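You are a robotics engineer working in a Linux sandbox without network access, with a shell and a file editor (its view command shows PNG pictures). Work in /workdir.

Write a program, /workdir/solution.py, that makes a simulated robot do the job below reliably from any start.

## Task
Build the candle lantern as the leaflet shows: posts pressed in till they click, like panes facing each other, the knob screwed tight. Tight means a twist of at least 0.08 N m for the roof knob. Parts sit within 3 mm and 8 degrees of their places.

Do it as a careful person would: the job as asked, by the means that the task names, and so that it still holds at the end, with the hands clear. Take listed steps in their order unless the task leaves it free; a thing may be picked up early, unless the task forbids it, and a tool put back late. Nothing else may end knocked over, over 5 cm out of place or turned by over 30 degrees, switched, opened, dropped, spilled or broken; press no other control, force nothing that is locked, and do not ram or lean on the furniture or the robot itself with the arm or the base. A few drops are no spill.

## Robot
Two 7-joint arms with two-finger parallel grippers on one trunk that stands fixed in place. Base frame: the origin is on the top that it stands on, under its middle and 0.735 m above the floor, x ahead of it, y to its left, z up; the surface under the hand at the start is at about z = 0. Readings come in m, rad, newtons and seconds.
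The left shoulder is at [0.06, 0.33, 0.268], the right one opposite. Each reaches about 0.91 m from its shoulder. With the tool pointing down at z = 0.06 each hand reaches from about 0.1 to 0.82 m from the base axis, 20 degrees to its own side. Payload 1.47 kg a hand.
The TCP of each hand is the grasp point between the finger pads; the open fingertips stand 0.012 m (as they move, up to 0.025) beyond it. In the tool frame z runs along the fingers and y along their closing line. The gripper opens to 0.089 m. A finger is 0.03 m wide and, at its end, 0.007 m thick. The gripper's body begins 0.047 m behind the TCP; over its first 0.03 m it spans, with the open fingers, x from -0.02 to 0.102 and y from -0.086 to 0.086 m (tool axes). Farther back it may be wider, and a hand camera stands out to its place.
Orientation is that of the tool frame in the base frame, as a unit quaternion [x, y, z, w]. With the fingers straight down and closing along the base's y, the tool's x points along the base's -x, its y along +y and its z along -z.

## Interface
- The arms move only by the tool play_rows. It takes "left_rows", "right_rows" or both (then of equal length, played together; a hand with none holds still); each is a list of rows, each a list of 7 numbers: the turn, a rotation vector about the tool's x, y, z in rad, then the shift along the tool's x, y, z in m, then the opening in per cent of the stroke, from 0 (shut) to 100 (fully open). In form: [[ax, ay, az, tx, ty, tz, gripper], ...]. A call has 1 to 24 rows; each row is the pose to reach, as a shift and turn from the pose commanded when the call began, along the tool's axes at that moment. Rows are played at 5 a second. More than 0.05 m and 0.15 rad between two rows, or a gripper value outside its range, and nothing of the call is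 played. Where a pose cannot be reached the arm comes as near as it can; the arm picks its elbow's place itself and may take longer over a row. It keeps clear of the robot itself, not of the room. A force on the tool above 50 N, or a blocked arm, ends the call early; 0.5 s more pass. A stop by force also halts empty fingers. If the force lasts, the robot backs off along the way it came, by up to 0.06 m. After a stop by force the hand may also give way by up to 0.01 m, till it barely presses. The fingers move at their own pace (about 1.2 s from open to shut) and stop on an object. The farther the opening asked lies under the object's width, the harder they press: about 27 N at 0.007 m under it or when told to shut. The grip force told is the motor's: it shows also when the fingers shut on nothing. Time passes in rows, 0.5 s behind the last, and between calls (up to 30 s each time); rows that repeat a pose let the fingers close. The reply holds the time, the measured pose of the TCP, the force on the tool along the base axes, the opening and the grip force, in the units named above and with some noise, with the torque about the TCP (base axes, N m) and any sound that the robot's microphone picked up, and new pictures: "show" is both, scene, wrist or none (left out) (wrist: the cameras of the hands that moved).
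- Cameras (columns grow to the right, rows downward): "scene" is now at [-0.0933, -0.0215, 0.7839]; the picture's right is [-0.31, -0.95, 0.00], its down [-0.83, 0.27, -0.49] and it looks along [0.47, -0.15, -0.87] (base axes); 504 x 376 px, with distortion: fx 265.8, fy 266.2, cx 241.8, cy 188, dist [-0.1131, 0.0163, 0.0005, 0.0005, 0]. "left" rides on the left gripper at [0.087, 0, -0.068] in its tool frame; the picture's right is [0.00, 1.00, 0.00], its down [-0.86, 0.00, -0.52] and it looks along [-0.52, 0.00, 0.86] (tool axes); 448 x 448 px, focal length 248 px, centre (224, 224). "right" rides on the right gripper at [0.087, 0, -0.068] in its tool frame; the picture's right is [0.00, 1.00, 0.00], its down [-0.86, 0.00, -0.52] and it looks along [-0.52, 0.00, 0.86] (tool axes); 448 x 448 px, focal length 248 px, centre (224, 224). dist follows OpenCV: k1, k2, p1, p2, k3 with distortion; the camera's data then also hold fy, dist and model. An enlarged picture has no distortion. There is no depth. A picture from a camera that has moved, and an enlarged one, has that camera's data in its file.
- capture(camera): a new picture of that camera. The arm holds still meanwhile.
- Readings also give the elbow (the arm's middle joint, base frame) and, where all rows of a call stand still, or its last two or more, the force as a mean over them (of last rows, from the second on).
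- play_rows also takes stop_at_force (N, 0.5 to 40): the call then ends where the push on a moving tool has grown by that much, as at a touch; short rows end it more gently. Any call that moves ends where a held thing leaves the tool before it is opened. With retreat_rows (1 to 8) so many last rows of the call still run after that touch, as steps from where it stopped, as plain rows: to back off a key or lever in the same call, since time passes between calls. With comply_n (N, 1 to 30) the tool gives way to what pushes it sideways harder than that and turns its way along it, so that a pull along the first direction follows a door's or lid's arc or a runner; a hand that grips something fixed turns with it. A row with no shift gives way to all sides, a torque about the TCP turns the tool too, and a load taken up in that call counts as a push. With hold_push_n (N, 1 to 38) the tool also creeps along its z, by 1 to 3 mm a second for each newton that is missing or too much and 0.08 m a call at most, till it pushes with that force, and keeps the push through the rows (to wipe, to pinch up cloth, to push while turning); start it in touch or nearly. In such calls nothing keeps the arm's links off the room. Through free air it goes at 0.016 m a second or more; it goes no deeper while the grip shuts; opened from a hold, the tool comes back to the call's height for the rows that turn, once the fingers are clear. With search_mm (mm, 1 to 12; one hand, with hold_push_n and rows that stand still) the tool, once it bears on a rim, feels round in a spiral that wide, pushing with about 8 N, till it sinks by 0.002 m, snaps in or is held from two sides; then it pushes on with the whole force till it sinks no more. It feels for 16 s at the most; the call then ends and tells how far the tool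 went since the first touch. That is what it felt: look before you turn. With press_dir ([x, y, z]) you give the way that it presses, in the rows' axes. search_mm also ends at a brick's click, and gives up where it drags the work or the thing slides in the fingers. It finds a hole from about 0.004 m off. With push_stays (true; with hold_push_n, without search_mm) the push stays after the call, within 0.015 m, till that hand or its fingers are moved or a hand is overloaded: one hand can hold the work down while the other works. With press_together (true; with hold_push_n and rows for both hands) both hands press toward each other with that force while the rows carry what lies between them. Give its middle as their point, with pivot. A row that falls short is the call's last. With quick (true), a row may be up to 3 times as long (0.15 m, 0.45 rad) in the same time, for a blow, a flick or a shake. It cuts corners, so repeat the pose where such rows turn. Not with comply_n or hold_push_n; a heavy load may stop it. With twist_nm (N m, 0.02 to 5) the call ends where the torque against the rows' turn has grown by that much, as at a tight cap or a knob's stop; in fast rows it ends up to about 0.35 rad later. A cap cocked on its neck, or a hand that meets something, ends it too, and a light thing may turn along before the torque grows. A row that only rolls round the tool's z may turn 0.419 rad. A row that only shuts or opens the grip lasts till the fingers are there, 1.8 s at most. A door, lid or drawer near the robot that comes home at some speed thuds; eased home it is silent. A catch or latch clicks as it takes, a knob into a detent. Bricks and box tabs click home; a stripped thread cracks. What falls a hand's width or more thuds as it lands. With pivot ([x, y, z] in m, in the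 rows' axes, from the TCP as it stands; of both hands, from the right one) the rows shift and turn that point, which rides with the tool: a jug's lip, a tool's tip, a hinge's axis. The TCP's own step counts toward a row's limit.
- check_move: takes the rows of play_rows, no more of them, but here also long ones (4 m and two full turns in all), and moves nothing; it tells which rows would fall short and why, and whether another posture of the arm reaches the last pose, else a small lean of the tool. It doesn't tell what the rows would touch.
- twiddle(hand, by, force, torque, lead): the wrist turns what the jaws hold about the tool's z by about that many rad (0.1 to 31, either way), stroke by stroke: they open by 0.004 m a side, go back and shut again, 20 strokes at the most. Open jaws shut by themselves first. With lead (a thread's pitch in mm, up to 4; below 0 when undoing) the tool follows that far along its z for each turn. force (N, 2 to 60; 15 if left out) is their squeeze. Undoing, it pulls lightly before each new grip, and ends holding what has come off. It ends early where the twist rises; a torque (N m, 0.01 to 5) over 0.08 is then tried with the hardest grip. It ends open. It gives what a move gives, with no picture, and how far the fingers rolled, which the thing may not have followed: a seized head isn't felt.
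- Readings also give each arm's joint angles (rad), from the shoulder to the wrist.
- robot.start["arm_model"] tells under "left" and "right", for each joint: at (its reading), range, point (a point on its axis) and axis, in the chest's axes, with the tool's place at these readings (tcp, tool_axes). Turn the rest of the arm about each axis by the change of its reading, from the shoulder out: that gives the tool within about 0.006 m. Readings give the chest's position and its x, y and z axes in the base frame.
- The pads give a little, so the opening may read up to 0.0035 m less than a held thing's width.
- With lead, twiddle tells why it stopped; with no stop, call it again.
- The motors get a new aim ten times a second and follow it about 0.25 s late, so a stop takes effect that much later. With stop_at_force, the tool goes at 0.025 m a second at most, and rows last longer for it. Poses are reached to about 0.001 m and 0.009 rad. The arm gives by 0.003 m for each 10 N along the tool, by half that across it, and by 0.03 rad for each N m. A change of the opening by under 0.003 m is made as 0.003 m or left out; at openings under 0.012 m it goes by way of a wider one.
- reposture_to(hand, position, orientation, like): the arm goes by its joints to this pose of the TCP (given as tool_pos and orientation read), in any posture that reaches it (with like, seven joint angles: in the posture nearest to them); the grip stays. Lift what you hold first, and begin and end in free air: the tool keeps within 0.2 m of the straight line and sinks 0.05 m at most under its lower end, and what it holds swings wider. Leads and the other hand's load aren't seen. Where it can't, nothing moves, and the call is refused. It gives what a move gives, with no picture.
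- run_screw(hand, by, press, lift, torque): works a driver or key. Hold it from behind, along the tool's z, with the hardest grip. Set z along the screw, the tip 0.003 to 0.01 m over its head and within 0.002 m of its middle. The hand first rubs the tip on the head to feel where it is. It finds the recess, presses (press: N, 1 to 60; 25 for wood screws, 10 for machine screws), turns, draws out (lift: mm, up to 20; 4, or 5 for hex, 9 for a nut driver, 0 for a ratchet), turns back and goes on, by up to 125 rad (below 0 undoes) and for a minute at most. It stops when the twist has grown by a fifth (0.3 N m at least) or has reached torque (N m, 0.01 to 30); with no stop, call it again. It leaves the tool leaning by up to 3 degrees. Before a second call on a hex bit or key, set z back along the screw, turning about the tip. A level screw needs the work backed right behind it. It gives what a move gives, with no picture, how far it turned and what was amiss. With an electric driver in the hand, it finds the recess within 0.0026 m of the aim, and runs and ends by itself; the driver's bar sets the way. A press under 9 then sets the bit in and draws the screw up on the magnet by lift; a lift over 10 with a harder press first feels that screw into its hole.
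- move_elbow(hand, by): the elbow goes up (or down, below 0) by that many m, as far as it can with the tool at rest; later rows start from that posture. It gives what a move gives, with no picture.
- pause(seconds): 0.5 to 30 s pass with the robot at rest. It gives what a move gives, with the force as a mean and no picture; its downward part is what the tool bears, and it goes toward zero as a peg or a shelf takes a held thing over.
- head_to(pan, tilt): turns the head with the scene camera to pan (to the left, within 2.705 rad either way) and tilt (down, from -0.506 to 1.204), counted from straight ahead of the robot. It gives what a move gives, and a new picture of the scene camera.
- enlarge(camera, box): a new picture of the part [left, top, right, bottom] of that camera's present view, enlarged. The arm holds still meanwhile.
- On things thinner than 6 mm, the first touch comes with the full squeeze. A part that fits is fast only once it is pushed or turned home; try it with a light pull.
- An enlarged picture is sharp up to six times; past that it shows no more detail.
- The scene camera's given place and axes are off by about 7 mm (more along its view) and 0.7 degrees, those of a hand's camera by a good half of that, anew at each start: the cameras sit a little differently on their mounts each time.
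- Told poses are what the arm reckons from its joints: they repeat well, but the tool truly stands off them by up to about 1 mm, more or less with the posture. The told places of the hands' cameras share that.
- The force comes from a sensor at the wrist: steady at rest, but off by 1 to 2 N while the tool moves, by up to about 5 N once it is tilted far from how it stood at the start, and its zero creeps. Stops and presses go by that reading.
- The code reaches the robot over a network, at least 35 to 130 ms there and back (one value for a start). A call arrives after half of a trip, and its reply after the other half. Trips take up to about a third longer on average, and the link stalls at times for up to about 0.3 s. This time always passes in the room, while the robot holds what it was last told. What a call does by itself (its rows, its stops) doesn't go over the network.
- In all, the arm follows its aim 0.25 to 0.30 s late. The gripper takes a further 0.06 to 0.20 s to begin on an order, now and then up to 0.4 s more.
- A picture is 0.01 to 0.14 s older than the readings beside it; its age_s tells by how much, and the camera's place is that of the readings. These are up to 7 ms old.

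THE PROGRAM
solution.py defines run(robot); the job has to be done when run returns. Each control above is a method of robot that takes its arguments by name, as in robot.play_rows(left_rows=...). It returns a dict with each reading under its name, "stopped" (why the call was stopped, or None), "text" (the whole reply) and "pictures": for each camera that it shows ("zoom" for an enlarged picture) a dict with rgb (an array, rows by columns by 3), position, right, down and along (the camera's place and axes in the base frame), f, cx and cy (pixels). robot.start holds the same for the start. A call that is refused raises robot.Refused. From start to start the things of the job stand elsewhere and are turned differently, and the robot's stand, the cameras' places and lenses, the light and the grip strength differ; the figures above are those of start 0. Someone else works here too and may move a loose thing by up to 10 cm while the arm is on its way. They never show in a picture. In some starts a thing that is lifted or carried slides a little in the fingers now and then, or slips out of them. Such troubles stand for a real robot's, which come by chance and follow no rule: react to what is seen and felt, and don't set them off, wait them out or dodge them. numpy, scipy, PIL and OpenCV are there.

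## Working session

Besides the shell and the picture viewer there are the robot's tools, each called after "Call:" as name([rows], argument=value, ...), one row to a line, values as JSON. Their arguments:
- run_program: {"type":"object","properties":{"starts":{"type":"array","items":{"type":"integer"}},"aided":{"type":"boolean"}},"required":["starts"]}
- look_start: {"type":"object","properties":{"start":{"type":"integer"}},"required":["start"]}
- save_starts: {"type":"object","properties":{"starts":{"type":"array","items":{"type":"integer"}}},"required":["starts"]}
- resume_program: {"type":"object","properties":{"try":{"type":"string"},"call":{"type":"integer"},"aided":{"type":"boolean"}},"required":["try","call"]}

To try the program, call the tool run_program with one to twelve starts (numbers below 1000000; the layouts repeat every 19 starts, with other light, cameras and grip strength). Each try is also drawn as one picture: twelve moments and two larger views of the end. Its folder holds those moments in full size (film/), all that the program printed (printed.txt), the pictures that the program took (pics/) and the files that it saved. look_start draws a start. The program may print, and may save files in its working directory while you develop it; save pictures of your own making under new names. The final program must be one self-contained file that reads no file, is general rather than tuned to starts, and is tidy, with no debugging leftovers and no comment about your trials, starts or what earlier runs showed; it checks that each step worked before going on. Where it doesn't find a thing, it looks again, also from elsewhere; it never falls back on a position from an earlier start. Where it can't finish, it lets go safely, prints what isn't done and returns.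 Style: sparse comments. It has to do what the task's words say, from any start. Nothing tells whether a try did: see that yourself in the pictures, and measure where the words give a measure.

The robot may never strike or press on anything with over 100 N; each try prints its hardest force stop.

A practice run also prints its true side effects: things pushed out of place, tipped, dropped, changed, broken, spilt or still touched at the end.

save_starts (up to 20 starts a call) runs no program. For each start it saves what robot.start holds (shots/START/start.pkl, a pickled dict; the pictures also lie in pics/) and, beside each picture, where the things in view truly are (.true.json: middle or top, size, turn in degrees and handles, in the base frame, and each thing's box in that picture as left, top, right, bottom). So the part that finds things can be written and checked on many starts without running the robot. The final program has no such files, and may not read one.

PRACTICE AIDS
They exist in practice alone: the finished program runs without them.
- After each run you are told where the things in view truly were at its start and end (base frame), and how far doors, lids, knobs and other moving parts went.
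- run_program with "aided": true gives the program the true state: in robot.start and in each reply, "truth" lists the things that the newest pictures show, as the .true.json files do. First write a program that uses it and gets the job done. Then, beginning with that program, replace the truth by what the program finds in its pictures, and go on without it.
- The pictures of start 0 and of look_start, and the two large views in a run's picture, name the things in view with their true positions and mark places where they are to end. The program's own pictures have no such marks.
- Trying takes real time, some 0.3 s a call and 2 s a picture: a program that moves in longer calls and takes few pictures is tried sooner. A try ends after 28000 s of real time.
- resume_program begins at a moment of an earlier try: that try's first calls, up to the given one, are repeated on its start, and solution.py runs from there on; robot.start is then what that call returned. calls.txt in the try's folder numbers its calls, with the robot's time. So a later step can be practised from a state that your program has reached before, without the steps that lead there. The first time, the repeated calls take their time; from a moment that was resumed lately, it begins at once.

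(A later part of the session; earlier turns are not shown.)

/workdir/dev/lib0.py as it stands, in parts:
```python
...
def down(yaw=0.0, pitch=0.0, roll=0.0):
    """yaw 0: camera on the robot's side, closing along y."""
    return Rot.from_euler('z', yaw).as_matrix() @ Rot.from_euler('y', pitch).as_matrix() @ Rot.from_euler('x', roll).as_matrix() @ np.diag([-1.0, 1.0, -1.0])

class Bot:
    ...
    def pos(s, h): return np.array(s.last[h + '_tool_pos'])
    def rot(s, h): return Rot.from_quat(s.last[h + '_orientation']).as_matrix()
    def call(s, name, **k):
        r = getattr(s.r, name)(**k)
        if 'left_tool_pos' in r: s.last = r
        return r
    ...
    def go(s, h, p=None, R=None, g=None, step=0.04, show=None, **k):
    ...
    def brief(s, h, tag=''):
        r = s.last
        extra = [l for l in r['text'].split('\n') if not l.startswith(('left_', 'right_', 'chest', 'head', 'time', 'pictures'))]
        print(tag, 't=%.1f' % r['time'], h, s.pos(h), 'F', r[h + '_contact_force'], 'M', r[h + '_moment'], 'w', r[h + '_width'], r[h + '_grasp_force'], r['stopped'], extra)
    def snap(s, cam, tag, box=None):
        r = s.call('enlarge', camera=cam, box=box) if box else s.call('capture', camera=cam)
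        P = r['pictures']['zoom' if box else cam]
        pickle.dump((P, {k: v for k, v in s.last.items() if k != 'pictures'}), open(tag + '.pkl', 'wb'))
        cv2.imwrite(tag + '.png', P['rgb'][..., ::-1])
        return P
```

Call:
run_program(starts=[1])

```text
start 1: the program ran to its end; ended at 16 s after 17 calls; force stops 0; side effects: none; picture: runs/003_start1/film.png
truly, at the start (base frame, m): red candle middle [0.207, 0.115, 0.018], turned -81.0 degrees; orange lantern pane middle [0.62, -0.092, 0.059], turned 0.0 degrees; orange lantern pane middle [0.735, 0.038, 0.059], turned 0.0 degrees; white lantern pane middle [0.735, -0.092, 0.059], turned 0.0 degrees; white lantern pane middle [0.62, 0.038, 0.059], turned 0.0 degrees; lantern roof middle [0.2, -0.08, 0.035], turned 0.0 degrees; lantern post middle [0.16, 0.055, 0.071], turned 0.0 degrees; lantern post middle [0.22, 0.055, 0.071], turned 0.0 degrees; lantern post middle [0.28, 0.055, 0.071], turned 0.0 degrees; lantern post middle [0.34, 0.055, 0.071], turned 0.0 degrees; roof knob middle [0.359, 0.186, 0.016], turned -4.0 degrees; lantern base middle [0.46, -0.03, 0.022], turned 0.0 degrees; green work board middle [0.46, -0.02, 0.014], turned 0.0 degrees; lantern leaflet middle [0.751, 0.265, 0.133], turned 1.0 degrees
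truly, at the end (base frame, m): red candle middle [0.207, 0.115, 0.018], turned -81.0 degrees; orange lantern pane middle [0.62, -0.092, 0.059], turned 0.0 degrees; orange lantern pane middle [0.735, 0.038, 0.059], turned 0.0 degrees; white lantern pane middle [0.735, -0.092, 0.059], turned 0.0 degrees; white lantern pane middle [0.62, 0.038, 0.059], turned 0.0 degrees; lantern roof middle [0.2, -0.08, 0.035], turned 0.0 degrees; lantern post middle [0.16, 0.055, 0.071], turned 0.0 degrees; lantern post middle [0.22, 0.055, 0.071], turned 0.0 degrees; lantern post middle [0.28, 0.055, 0.071], turned 0.0 degrees; lantern post middle [0.34, 0.055, 0.071], turned 0.0 degrees; roof knob middle [0.359, 0.186, 0.016], turned -4.0 degrees; lantern base middle [0.46, -0.03, 0.022], turned 0.0 degrees; green work board middle [0.46, -0.02, 0.014], turned 0.0 degrees
: 4.9
left_tool_pos: [0.25, 0.3501, 0.3299]
left_orientation: [0.0, 1.0, 0.0, 0.001]
left_contact_force: [0.2, -0.2, -0.2]
left_moment: [0.03, 0.02, 0.0]
left_width: 0.0887
left_grasp_force: 0.2
left_joint angles: [1.044, -1.283, -0.468, 2.436, -0.478, 1.915, -2.414]
left_elbow: [-0.0541, 0.573, 0.396]
right_tool_pos: [0.6302, -0.0222, 0.2617]
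right_orientation: [-0.463, 0.874, 0.107, 0.104]
right_contact_force: [-0.2, -0.2, 0.0]
right_moment: [0.01, -0.01, 0.01]
right_width: 0.0887
right_grasp_force: 0.1
right_joint angles: [-0.323, 1.466, 2.026, 1.33, -1.499, 1.747, -3.061]
right_elbow: [0.349, -0.377, 0.3219]
right hand out of reach, approached as far as the arm can: row 9 (row 9: joint 7 at its end (1 is at the shoulder); short by 0.018 m and 0.105 rad)
right joints allow a turn about the tool's z of: [6.109, 0.0]
chest position: [-0.0001, -0.0, 0.268]
chest axes: [[1.0, 0.0, 0.0], [0.0, 1.0, 0.0], [0.0, 0.0, 1.0]]
head pan, tilt: [0.03, 0.977]
{'position': array([ 0.5773, -0.1101,  0.3031]), 'right': array([-0.8305,  0.5495,  0.0916]), 'down': array([0.4284, 0.525 , 0.7355]), 'along': array([ 0.356 ,  0.65  , -0.6714]), 'f': 248.2, 'cx': 224.0, 'cy': 224.0, 'age_s': 0.064, 'rgb': (448, 448, 3)}
time: 4.9
left_tool_pos: [0.25, 0.3501, 0.3299]
left_orientation: [0.0, 1.0, 0.0, 0.001]
left_contact_force: [0.2, -0.2, -0.2]
left_moment: [0.03, 0.02, 0.0]
left_width: 0.0887
left_grasp_force: 0.2
left_joint angles: [1.044, -1.283, -0.468, 2.436, -0.478, 1.915, -2.414]
left_elbow: [-0.0541, 0.573, 0.396]
right_tool_pos: [0.6302, -0.0222, 0.2617]
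right_orientation: [-0.463, 0.874, 0.107, 0.104]
right_contact_force: [-0.2, -0.2, 0.0]
right_moment: [0.01, -0.01, 0.01]
right_width: 0.0887
right_grasp_force: 0.1
right_joint angles: [-0.323, 1.466, 2.026, 1.33, -1.499, 1.747, -3.061]
right_elbow: [0.349, -0.377, 0.3219]
right hand out of reach, approached as far as the arm can: row 9 (row 9: joint 7 at its end (1 is at the shoulder); short by 0.018 m and 0.105 rad)
right joints allow a turn about the tool's z of: [6.109, 0.0]
chest position: [-0.0001, -0.0, 0.268]
chest axes: [[1.0, 0.0, 0.0], [0.0, 1.0, 0.0], [0.0, 0.0, 1.0]]
head pan, tilt: [0.03, 0.977]
 t=15.7 right [ 0.3987 -0.0521  0.2   ] F [-0.1, -0.4, -0.2] M [0.05, 0.0, 0.01] w 0.0887 0.1 None ['right hand out of reach, approached as far as the arm can: row 3 (row 3: joint 7 at its end (1 is at the shoulder); short by 0.012 m and 0.0 rad)', "right joints allow a turn about the tool's z of: [6.109, 0.0]"]
```

```bash
cd /workdir; ls -R runs/003_start1 | head -60; cat runs/003_start1/calls.txt | cut -c1-200; head -30 runs/003_start1/printed.txt
```

```text
runs/003_start1:
base.pkl
base.png
basez.pkl
basez.png
calls.txt
film
film.png
leaf.pkl
leaf.png
leafz.pkl
leafz.png
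leafz1.pkl
leafz1.png
leafz2.pkl
leafz2.png
panes.pkl
panes.png
pics
posts.pkl
posts.png
posts2.pkl
posts2.png
printed.txt
sc.pkl
sc.png
solution.py

runs/003_start1/film:
00_0s.png
01_0s.png
02_5s.png
03_5s.png
04_5s.png
05_5s.png
06_5s.png
07_13s.png
08_13s.png
09_13s.png
10_16s.png
11_16s.png

runs/003_start1/pics:
000_left.json
000_left.png
000_right.json
000_right.png
000_scene.json
000_scene.png
003_right.json
003_right.png
004_zoom.json
004_zoom.png
006_zoom.json
006_zoom.png
007_zoom.json
007_zoom.png
008_scene.json
008_scene.png
010_right.json
1 1.6 s play_rows
2 4.9 s play_rows
3 5.0 s capture
4 5.1 s enlarge
5 5.2 s enlarge
6 5.3 s enlarge
7 5.4 s capture
8 8.3 s play_rows
9 8.4 s capture
10 8.5 s enlarge
11 10.1 s play_rows
12 10.2 s capture
13 13.4 s play_rows
14 13.5 s capture
15 14.3 s play_rows
16 15.7 s play_rows
17 15.8 s capture
['Refused', '_answer', '_n', 'start']
 t=1.6 left [0.2502 0.3503 0.33  ] F [0.2, 0.0, -0.1] M [0.02, 0.02, 0.0] w 0.0887 0.1 None ["left joints allow a turn about the tool's z of: [1.92, -6.283]"]
time: 4.9
left_tool_pos: [0.25, 0.3501, 0.3299]
left_orientation: [0.0, 1.0, 0.0, 0.001]
left_contact_force: [0.2, -0.2, -0.2]
left_moment: [0.03, 0.02, 0.0]
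left_width: 0.0887
left_grasp_force: 0.2
left_joint angles: [1.044, -1.283, -0.468, 2.436, -0.478, 1.915, -2.414]
left_elbow: [-0.0541, 0.573, 0.396]
right_tool_pos: [0.6302, -0.0222, 0.2617]
right_orientation: [-0.463, 0.874, 0.107, 0.104]
right_contact_force: [-0.2, -0.2, 0.0]
right_moment: [0.01, -0.01, 0.01]
right_width: 0.0887
right_grasp_force: 0.1
right_joint angles: [-0.323, 1.466, 2.026, 1.33, -1.499, 1.747, -3.061]
right_elbow: [0.349, -0.377, 0.3219]
right hand out of reach, approached as far as the arm can: row 9 (row 9: joint 7 at its end (1 is at the shoulder); short by 0.018 m and 0.105 rad)
right joints allow a turn about the tool's z of: [6.109, 0.0]
chest position: [-0.0001, -0.0, 0.268]
chest axes: [[1.0, 0.0, 0.0], [0.0, 1.0, 0.0], [0.0, 0.0, 1.0]]
head pan, tilt: [0.03, 0.977]
{'position': array([ 0.5773, -0.1101,  0.3031]), 'right': array([-0.8305,  0.5495,  0.0916]), 'down': array([0.4284, 0.525 , 0.7355]), 'along': array([ 0.356 ,  0.65  , -0.6714]), 'f': 248.2, 'cx': 224.0, 'cy': 224.0, 'age_s': 0.064, 'rgb': (448, 448, 3)}
time: 4.9
left_tool_pos: [0.25, 0.3501, 0.3299]
left_orientation: [0.0, 1.0, 0.0, 0.001]
left_contact_force: [0.2, -0.2, -0.2]
left_moment: [0.03, 0.02, 0.0]
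```

View /workdir/runs/003_start1/film.png

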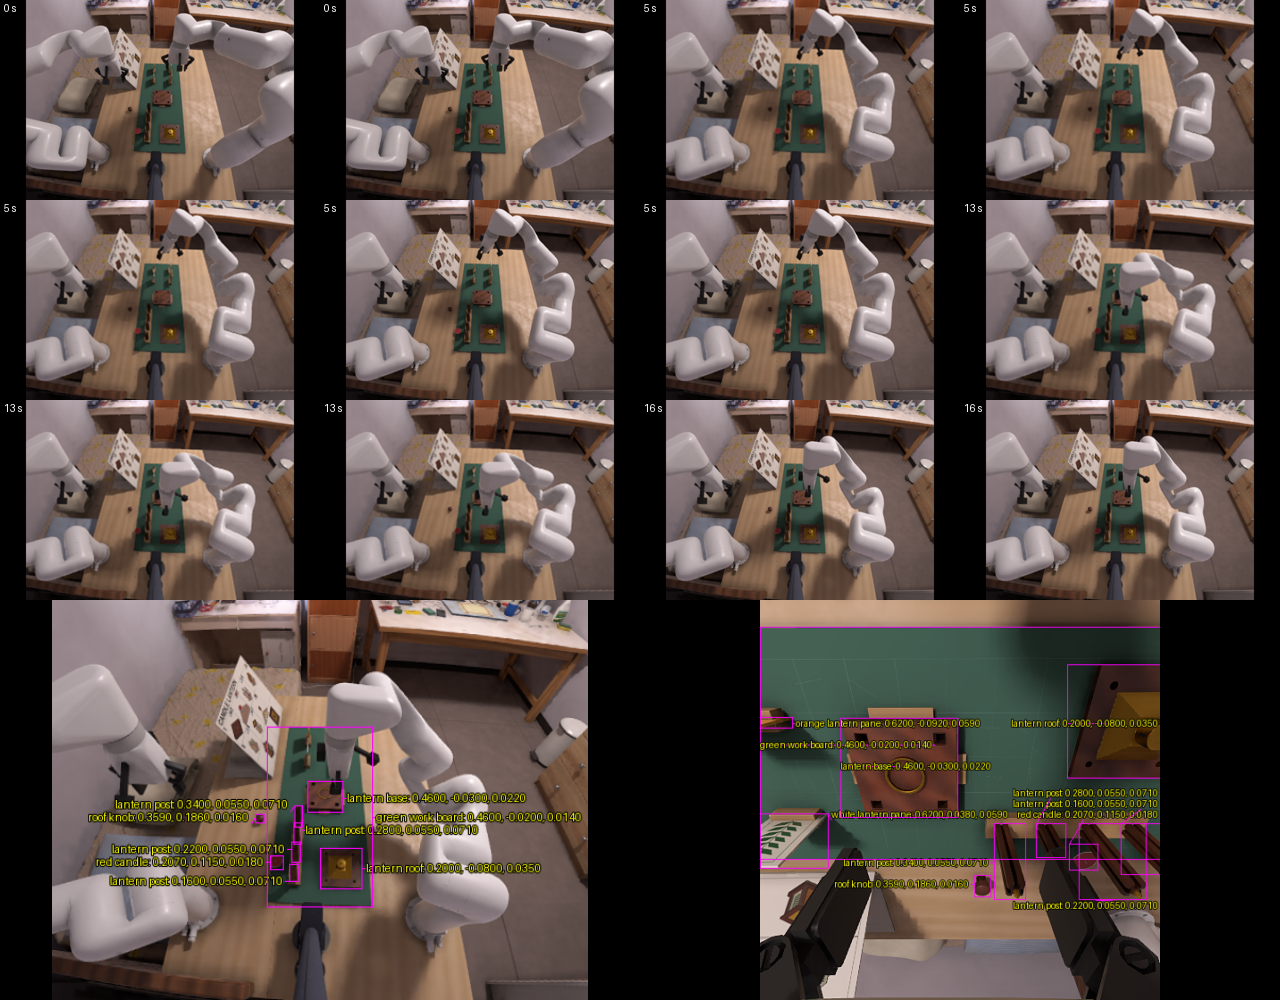

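```bash
cd /workdir; cat > dev/mont.py <<'EOF'
import sys
from PIL import Image, ImageDraw
out=sys.argv[1]; cols=int(sys.argv[2]); sz=int(sys.argv[3]); fs=sys.argv[4:]
rows=(len(fs)+cols-1)//cols
W=Image.new('RGB',(cols*sz,rows*sz))
for i,f in enumerate(fs):
    im=Image.open(f).convert('RGB'); k=sz/max(im.size); im=im.resize((int(im.width*k),int(im.height*k)),Image.LANCZOS)
    ImageDraw.Draw(im).text((3,3),'/'.join(f.split('/')[-2:]),fill=(255,255,0))
    W.paste(im,((i%cols)*sz,(i//cols)*sz))
W.save(out)
EOF
cd runs/003_start1; python3 ../../dev/mont.py ../../v/a.png 3 600 leaf.png leafz1.png base.png basez.png posts.png posts2.png
```

```text
(no output)
```

View /workdir/v/a.png

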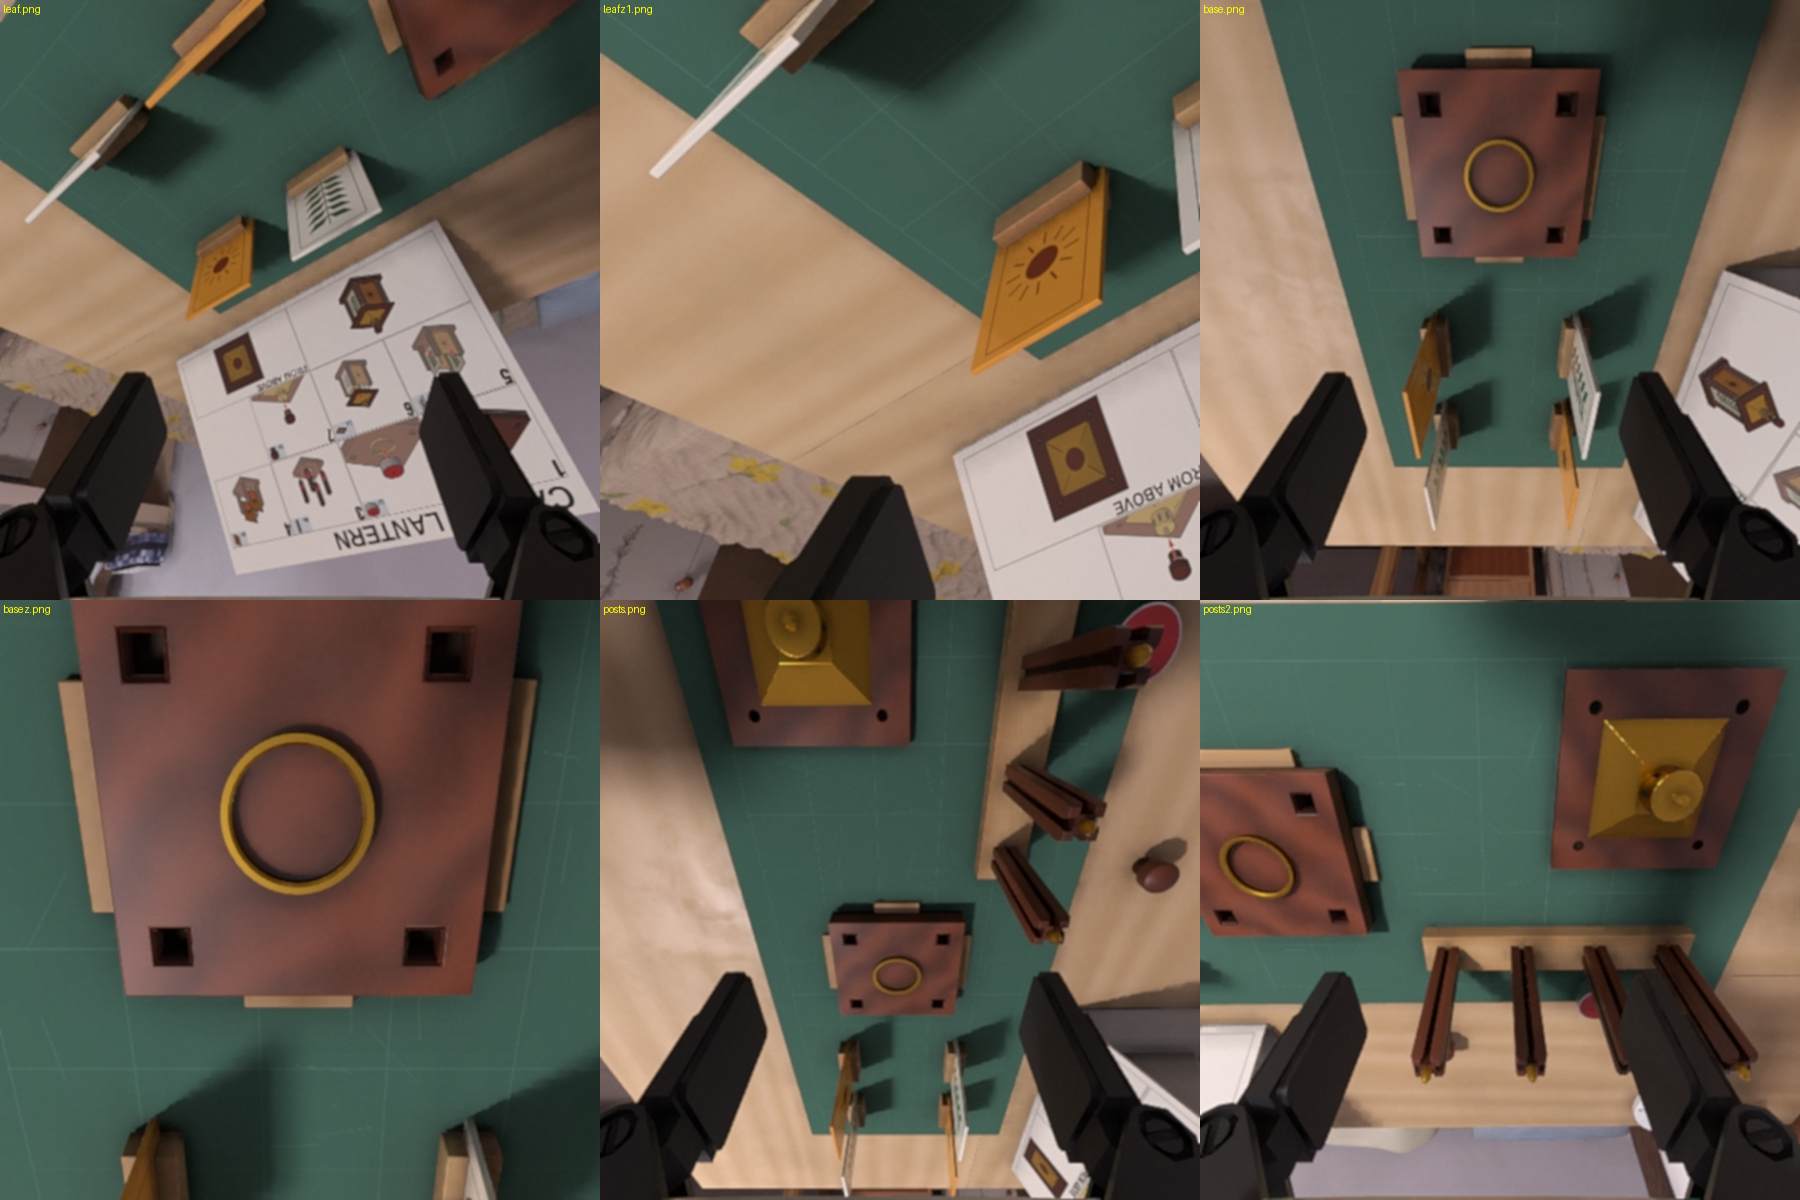

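```bash
cd /workdir/dev && cat > e2.py <<'EOF'
def px(P, X):
    d = np.array(X) - P['position']
    return np.array([d @ P['right'], d @ P['down']]) / (d @ P['along']) * P['f'] + [P['cx'], P['cy']]
def zoom(b, h, tag, X, half):
    p, R = b.pos(h), b.rot(h)
    P = dict(position=p + R @ [0.087, 0, -0.068], right=R @ [0, 1, 0], down=R @ [-0.856, 0, -0.517], along=R @ [-0.517, 0, 0.856], f=248.2, cx=224, cy=224)
    u = np.clip(px(P, X), half, 448 - half)
    return b.snap(h, tag, [int(u[0] - half), int(u[1] - half), int(u[0] - half) + 2 * half, int(u[1] - half) + 2 * half])
def run(robot):
    b = Bot(robot)
    b.go('left', [0.2, 0.38, 0.33]); b.brief('left')
    R = down(np.pi/2, -0.45)
    r = b.call('reposture_to', hand='right', position=[0.68, -0.05, 0.3], orientation=list(Rot.from_matrix(R).as_quat())); print(r['text'])
    r = b.go('right', [0.75, 0.04, 0.27], down(np.pi/2, -0.35)); b.brief('right')
    P = b.snap('right', 'leaf')
    k = 0
    for z, y in ((0.21, 0.3), (0.13, 0.245), (0.05, 0.19)):
        for x in (0.6, 0.7, 0.8, 0.9):
            zoom(b, 'right', 'leaf%02d' % k, [x, y, z], 50); k += 1
    b.go('right', [0.6, 0.0, 0.25], down(np.pi/2, 0))
    b.go('right', [0.34, -0.03, 0.2], down(np.pi/2, 0)); b.brief('right')
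    b.snap('right', 'p')
    zoom(b, 'right', 'p_top', [0.34, 0.055, 0.12], 38)
    zoom(b, 'right', 'p_bot', [0.34, 0.055, 0.03], 38)
    b.go('right', [0.34, 0.12, 0.17], down(np.pi/2, 0)); b.brief('right')
    b.snap('right', 'q')
    zoom(b, 'right', 'q_top', [0.34, 0.055, 0.12], 45)
    zoom(b, 'right', 'q_knob', [0.359, 0.186, 0.016], 38)
    b.go('right', [0.3, -0.08, 0.2], down(np.pi/2, 0))
    b.go('right', [0.24, -0.08, 0.12], down(np.pi/2, 0)); b.brief('right')
    b.snap('right', 'r')
    zoom(b, 'right', 'r_top', [0.2, -0.08, 0.05], 45)
    zoom(b, 'right', 'r_all', [0.2, -0.08, 0.03], 110)
EOF
cat lib0.py e2.py > ../solution.py
```

```text
(no output)
```

Call:
run_program(starts=[1])

```text
start 1: the program ran to its end; ended at 20 s after 30 calls; force stops 0; side effects: none; picture: runs/004_start1/film.png
truly, at the start (base frame, m): red candle middle [0.207, 0.115, 0.018], turned -81.0 degrees; orange lantern pane middle [0.62, -0.092, 0.059], turned 0.0 degrees; orange lantern pane middle [0.735, 0.038, 0.059], turned 0.0 degrees; white lantern pane middle [0.735, -0.092, 0.059], turned 0.0 degrees; white lantern pane middle [0.62, 0.038, 0.059], turned 0.0 degrees; lantern roof middle [0.2, -0.08, 0.035], turned 0.0 degrees; lantern post middle [0.16, 0.055, 0.071], turned 0.0 degrees; lantern post middle [0.22, 0.055, 0.071], turned 0.0 degrees; lantern post middle [0.28, 0.055, 0.071], turned 0.0 degrees; lantern post middle [0.34, 0.055, 0.071], turned 0.0 degrees; roof knob middle [0.359, 0.186, 0.016], turned -4.0 degrees; lantern base middle [0.46, -0.03, 0.022], turned 0.0 degrees; green work board middle [0.46, -0.02, 0.014], turned 0.0 degrees; lantern leaflet middle [0.751, 0.265, 0.133], turned 1.0 degrees
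truly, at the end (base frame, m): red candle middle [0.207, 0.115, 0.018], turned -81.0 degrees; orange lantern pane middle [0.62, -0.092, 0.059], turned 0.0 degrees; orange lantern pane middle [0.735, 0.038, 0.059], turned 0.0 degrees; white lantern pane middle [0.735, -0.092, 0.059], turned 0.0 degrees; white lantern pane middle [0.62, 0.038, 0.059], turned 0.0 degrees; lantern roof middle [0.2, -0.08, 0.035], turned 0.0 degrees; lantern post middle [0.16, 0.055, 0.071], turned 0.0 degrees; lantern post middle [0.22, 0.055, 0.071], turned 0.0 degrees; lantern post middle [0.28, 0.055, 0.071], turned 0.0 degrees; lantern post middle [0.34, 0.055, 0.071], turned 0.0 degrees; roof knob middle [0.359, 0.186, 0.016], turned -4.0 degrees; lantern base middle [0.46, -0.03, 0.022], turned 0.0 degrees; green work board middle [0.46, -0.02, 0.014], turned 0.0 degrees
 t=2.0 left [0.1999 0.3801 0.3294] F [0.2, -0.3, -0.2] M [0.04, 0.03, 0.0] w 0.0887 0.1 None ["left joints allow a turn about the tool's z of: [2.269, -6.283]"]
time: 7.7
left_tool_pos: [0.1998, 0.3797, 0.3293]
left_orientation: [0.0, 1.0, 0.0, 0.001]
left_contact_force: [0.2, -0.2, -0.2]
left_moment: [0.03, 0.02, 0.0]
left_width: 0.0887
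left_grasp_force: 0.2
left_joint angles: [0.955, -1.445, -0.386, 2.475, -0.438, 2.059, -2.454]
left_elbow: [-0.0881, 0.574, 0.353]
right_tool_pos: [0.68, -0.0498, 0.2995]
right_orientation: [0.69, -0.688, -0.159, -0.157]
right_contact_force: [-0.8, -0.4, -0.2]
right_moment: [0.05, -0.08, -0.03]
right_width: 0.0887
right_grasp_force: 0.1
right_joint angles: [0.372, 0.665, -0.166, 0.991, 0.546, 1.401, 1.745]
right_elbow: [0.27, -0.257, 0.4669]
chest position: [-0.0001, -0.0, 0.268]
chest axes: [[1.0, 0.0, 0.0], [0.0, 1.0, 0.0], [0.0, 0.0, 1.0]]
head pan, tilt: [0.03, 0.977]
 t=9.0 right [ 0.7053 -0.0177  0.289 ] F [-0.4, -0.5, -0.2] M [0.07, -0.04, 0.0] w 0.0887 0.1 None ['right hand out of reach, approached as far as the arm can: row 2 (row 2: the arm is stretched; short by 0.036 m and 0.035 rad)', "right joints allow a turn about the tool's z of: [1.047, -5.061]"]
 t=13.8 right [ 0.3392 -0.0317  0.201 ] F [0.0, -0.2, -0.6] M [0.0, 0.01, 0.0] w 0.0887 0.1 None ["right joints allow a turn about the tool's z of: [0.698, -5.585]"]
 t=15.4 right [0.3413 0.1212 0.1692] F [-0.1, -0.5, -0.5] M [0.08, -0.02, 0.0] w 0.0887 0.1 None ["right joints allow a turn about the tool's z of: [0.524, -5.76]"]
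 t=19.5 right [ 0.2397 -0.08    0.1199] F [0.0, -0.5, -0.3] M [0.07, 0.02, 0.0] w 0.0887 0.0 None ["right joints allow a turn about the tool's z of: [0.524, -6.283]"]
```

```bash
cd /workdir/runs/004_start1; cat > ../../dev/leafrect.py <<'EOF'
import pickle,glob,cv2,numpy as np
from PIL import Image
ims=[Image.open(f'leaf{k:02d}.png').rotate(180) for k in range(12)]
W=Image.new('RGB',(448*4,448*3))
for i,im in enumerate(ims): W.paste(im,((i%4)*448,(i//4)*448))
W.save('/workdir/v/a.png')
EOF
python3 ../../dev/leafrect.py; python3 ../../dev/mont.py ../../v/b.png 3 600 p.png p_top.png p_bot.png q.png q_top.png q_knob.png r.png r_top.png r_all.png
```

```text
(no output)
```

View /workdir/v/a.png

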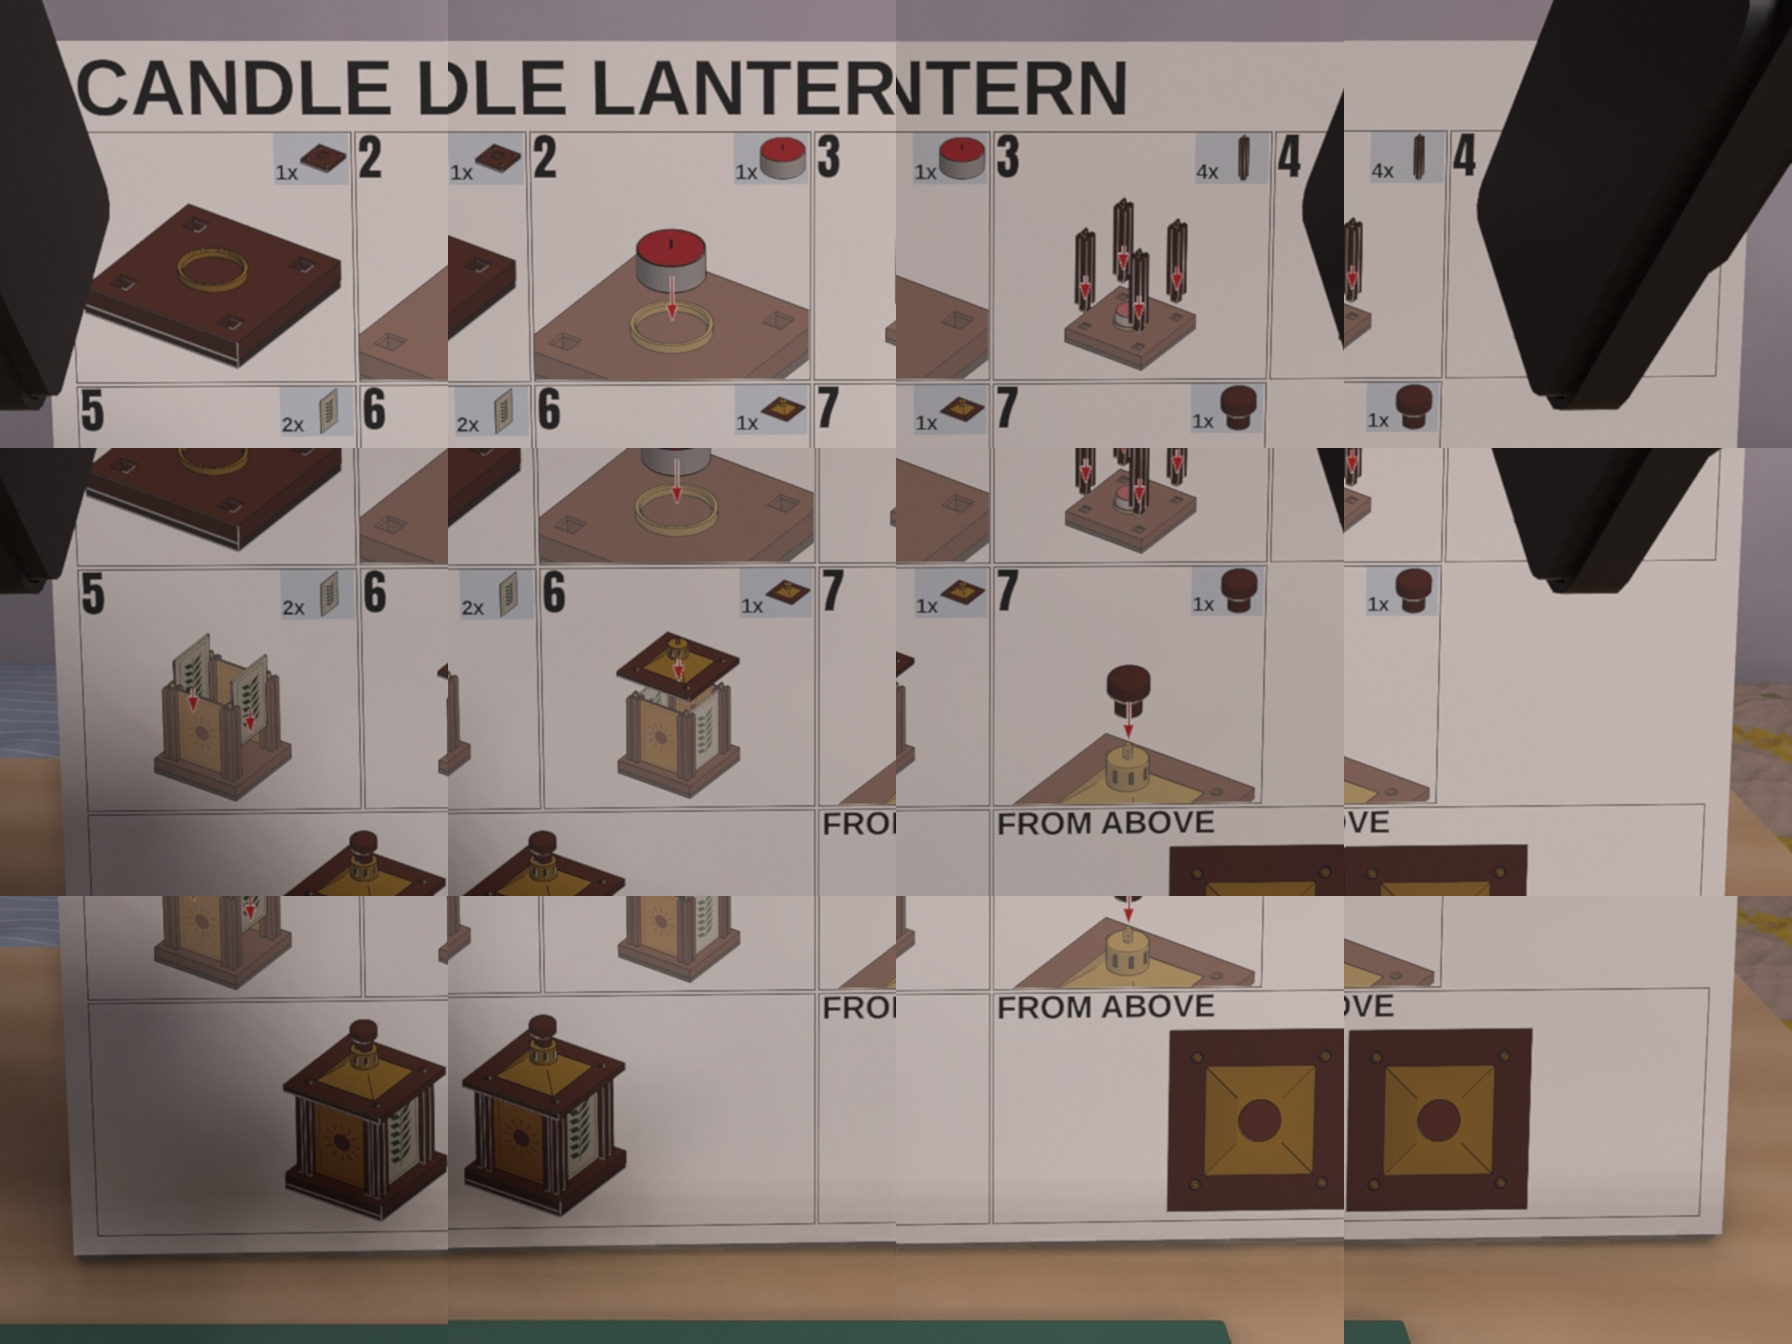

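View /workdir/v/b.png

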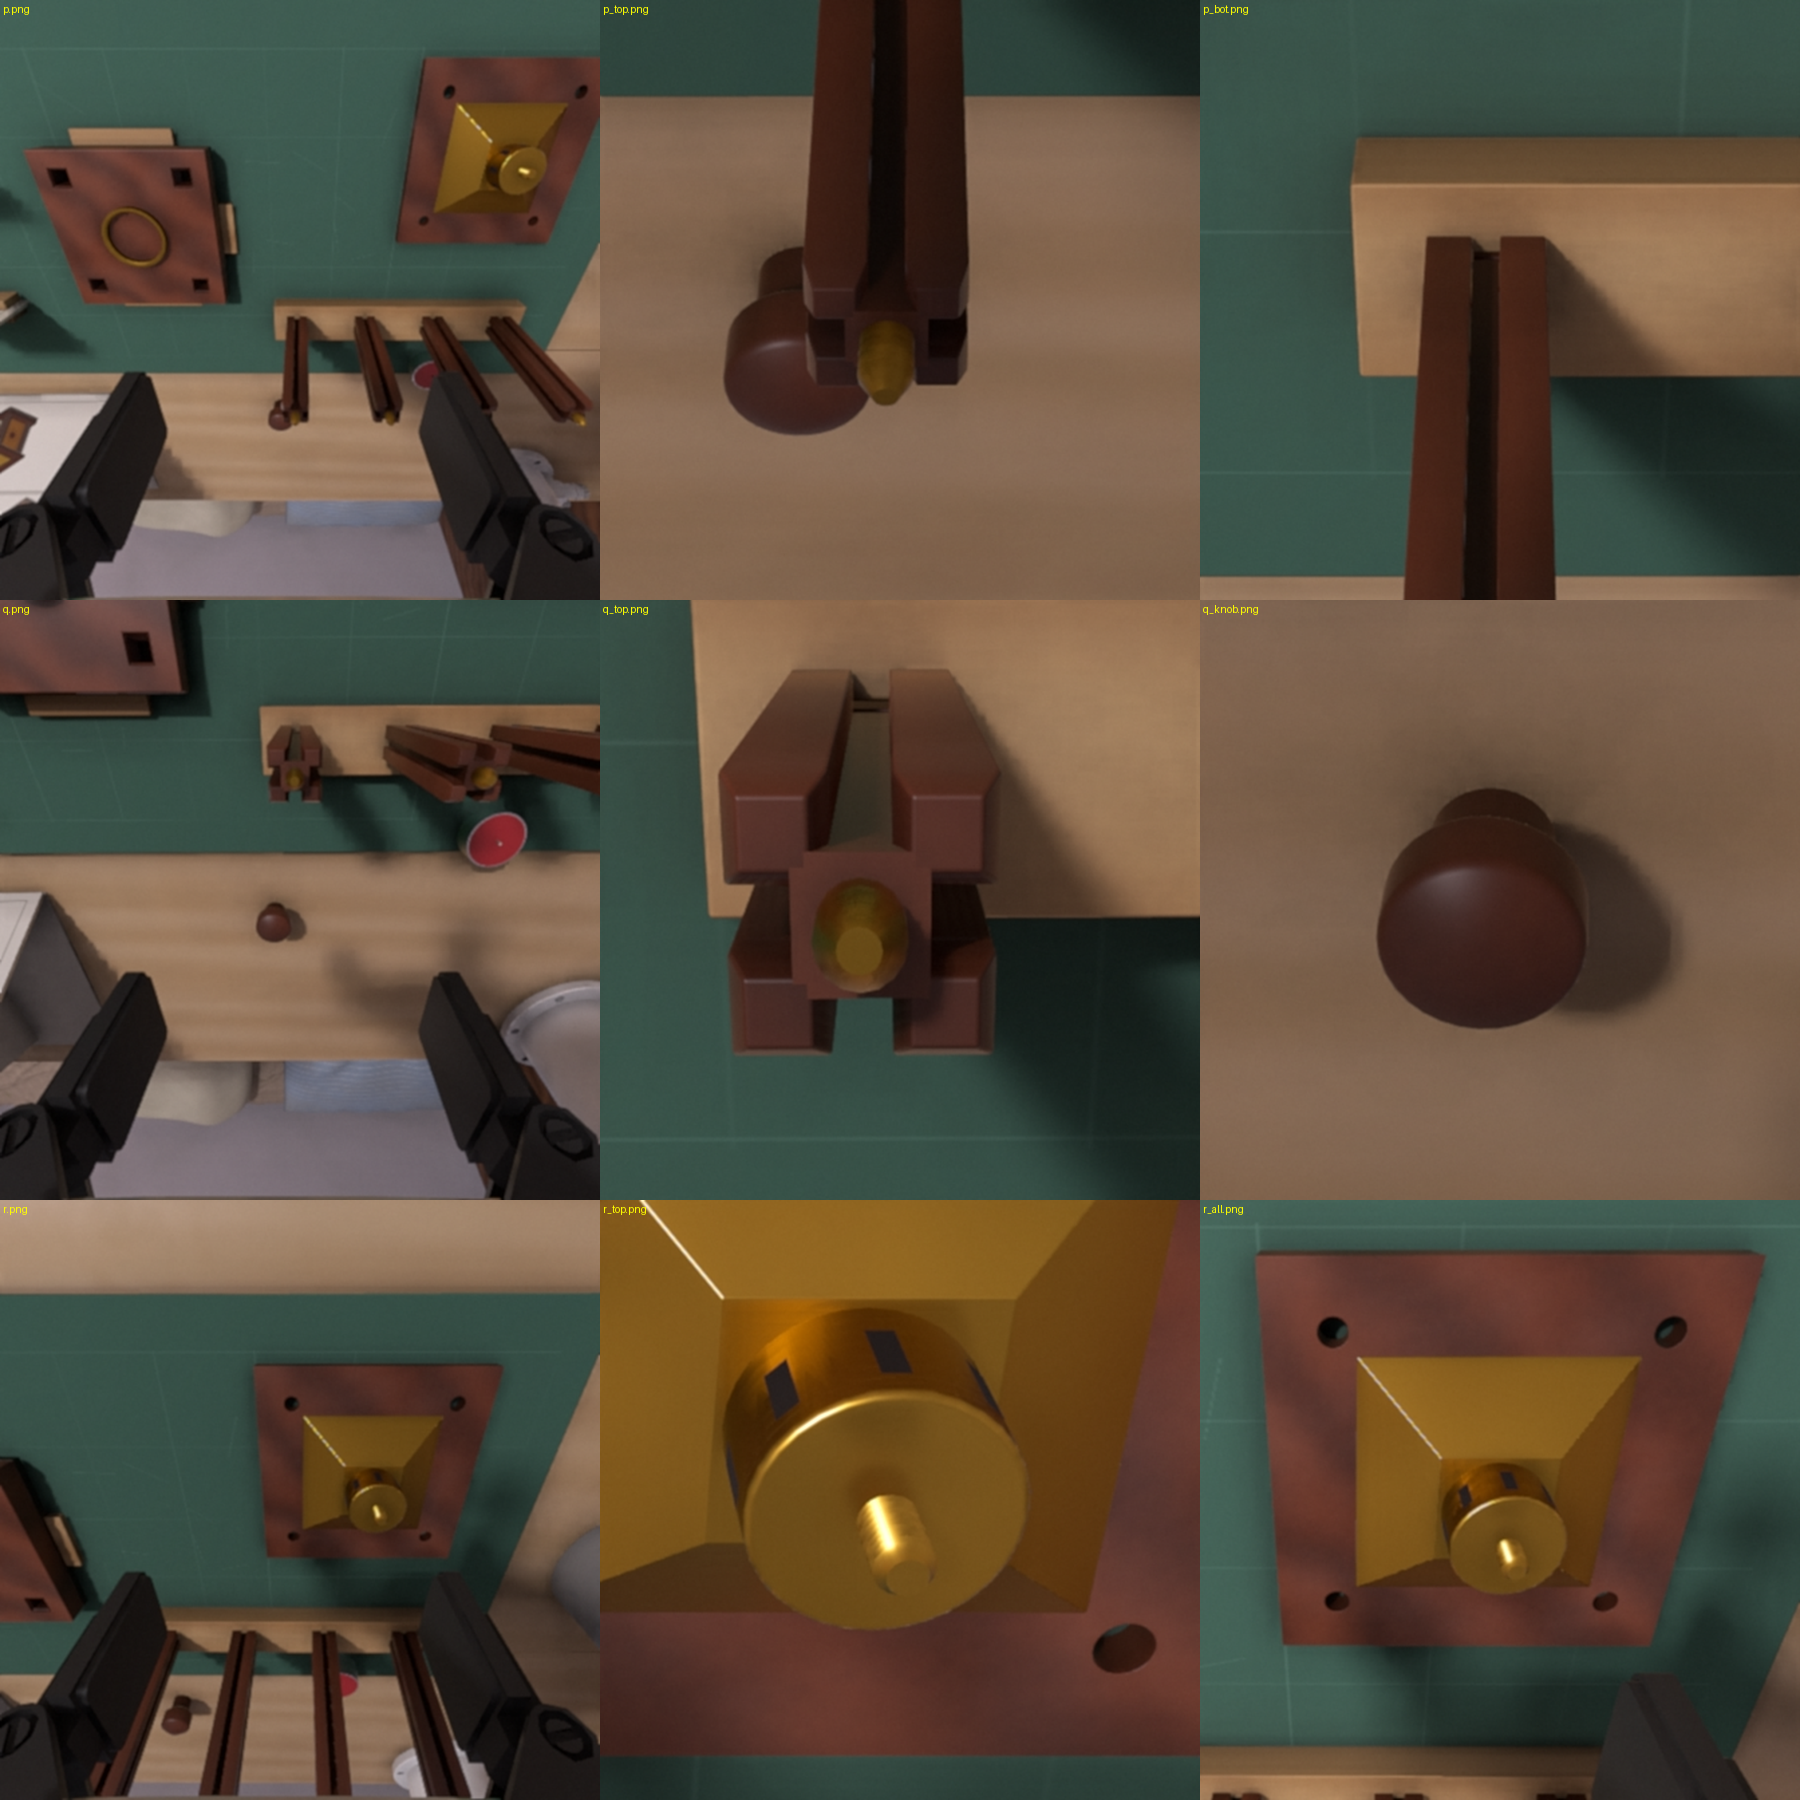

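```bash
cd /workdir/dev && cat > kin.py <<'EOF'
import numpy as np, pickle
from scipy.spatial.transform import Rotation as Rot
from scipy.optimize import least_squares
from lib0 import down
S=pickle.load(open('/workdir/shots/0/start.pkl','rb'))
def fk(h,q,full=False):
    m=S['arm_model'][h]; R=np.eye(3); t=np.zeros(3); pts=[]
    for a,p,d in zip(m['axis'],m['point'],np.array(q)-m['at']):
        pts.append(R@p+t+[0,0,0.268])
        a=np.array(a); r=Rot.from_rotvec(a/np.linalg.norm(a)*d).as_matrix()
        t=R@(np.array(p)-r@p)+t; R=R@r
    o=(R@m['tcp']+t+[0,0,0.268], R@np.array(m['tool_axes']).T)
    return o+(pts,) if full else o
def ik(h,p,R,q0):
    rg=np.array(S['arm_model'][h]['range'])
    def f(q):
        a,b=fk(h,q); return np.r_[a-p,0.3*Rot.from_matrix(b@R.T).as_rotvec(),1e-4*(q-q0)]
    r=least_squares(f,np.clip(q0,rg[:,0]+.01,rg[:,1]-.01),bounds=(rg[:,0],rg[:,1]))
    return r.x,np.linalg.norm(r.fun[:6])
if __name__=='__main__':
    print(fk('right',[0.372, 0.665, -0.166, 0.991, 0.546, 1.401, 1.745]))
    print(fk('left',[0.955, -1.445, -0.386, 2.475, -0.438, 2.059, -2.454]))
    print(np.array(fk('right',[0,0,0,0,0,0,0],True)[2]),fk('right',[0]*7))
    print(np.array(fk('left',[0,0,0,0,0,0,0],True)[2]),fk('left',[0]*7))
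    for z in (0.02,0.1,0.15,0.2,0.25,0.3,0.35):
        for r in np.arange(0.9,0.5,-0.005):
            q,e=ik('right',np.array([0.06+r,-0.33,z]),down(-1),np.array([0,0.8,0,1.2,0,1.0,-2]))
            if e<5e-4: print(z,r,q); break
EOF
python3 kin.py
```

```text
(array([ 0.6803, -0.0503,  0.3003]), array([[ 0.0028, -1.    , -0.0012],
       [-0.9007, -0.003 ,  0.4345],
       [-0.4345, -0.0001, -0.9007]]))
(array([0.1997, 0.3798, 0.3291]), array([[-1.    ,  0.0001,  0.0013],
       [ 0.0001,  1.    ,  0.0004],
       [-0.0013,  0.0004, -1.    ]]))
[[ 0.06   -0.33    0.268 ]
 [ 0.06   -0.33    0.268 ]
 [ 0.06   -0.33    0.561 ]
 [ 0.1125 -0.33    0.5611]
 [ 0.035  -0.3299  0.9036]
 [ 0.035  -0.3299  0.9036]
 [-0.041  -0.3299  1.0005]] (array([-0.041 , -0.33  ,  1.1503]), array([[-1.    ,  0.0001, -0.0002],
       [-0.0001, -1.    ,  0.0001],
       [-0.0002,  0.0001,  1.    ]]))
[[ 0.06    0.33    0.268 ]
 [ 0.06    0.33    0.268 ]
 [ 0.06    0.33    0.561 ]
 [ 0.1125  0.3299  0.561 ]
 [ 0.035   0.3299  0.9036]
 [ 0.035   0.3299  0.9036]
 [-0.0411  0.3299  1.0006]] (array([-0.0411,  0.3299,  1.1504]), array([[-1.    ,  0.0001, -0.    ],
       [-0.0001, -1.    , -0.    ],
       [-0.    , -0.    ,  1.    ]]))
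0.02 0.7249999999999999 [-0.0004  1.3949  0.0015  0.4009 -0.0017  1.3458 -2.1413]
0.1 0.7199999999999999 [-0.0024  1.2534  0.0104  0.4341 -0.01    1.4544 -2.1395]
0.15 0.7099999999999999 [-0.0044  1.1091  0.0145  0.5552 -0.0132  1.4775 -2.1382]
0.2 0.6999999999999998 [-0.0015  1.1142  0.0067  0.4005 -0.0061  1.6267 -2.1404]
0.25 0.6799999999999998 [-0.0053  0.9268  0.0158  0.5934 -0.0128  1.6217 -2.1379]
0.3 0.6599999999999998 [-0.0048  0.8681  0.0152  0.5479 -0.0118  1.7258 -2.1383]
0.35 0.6349999999999998 [-0.0038  0.8248  0.0134  0.4684 -0.0103  1.8485 -2.139 ]
```

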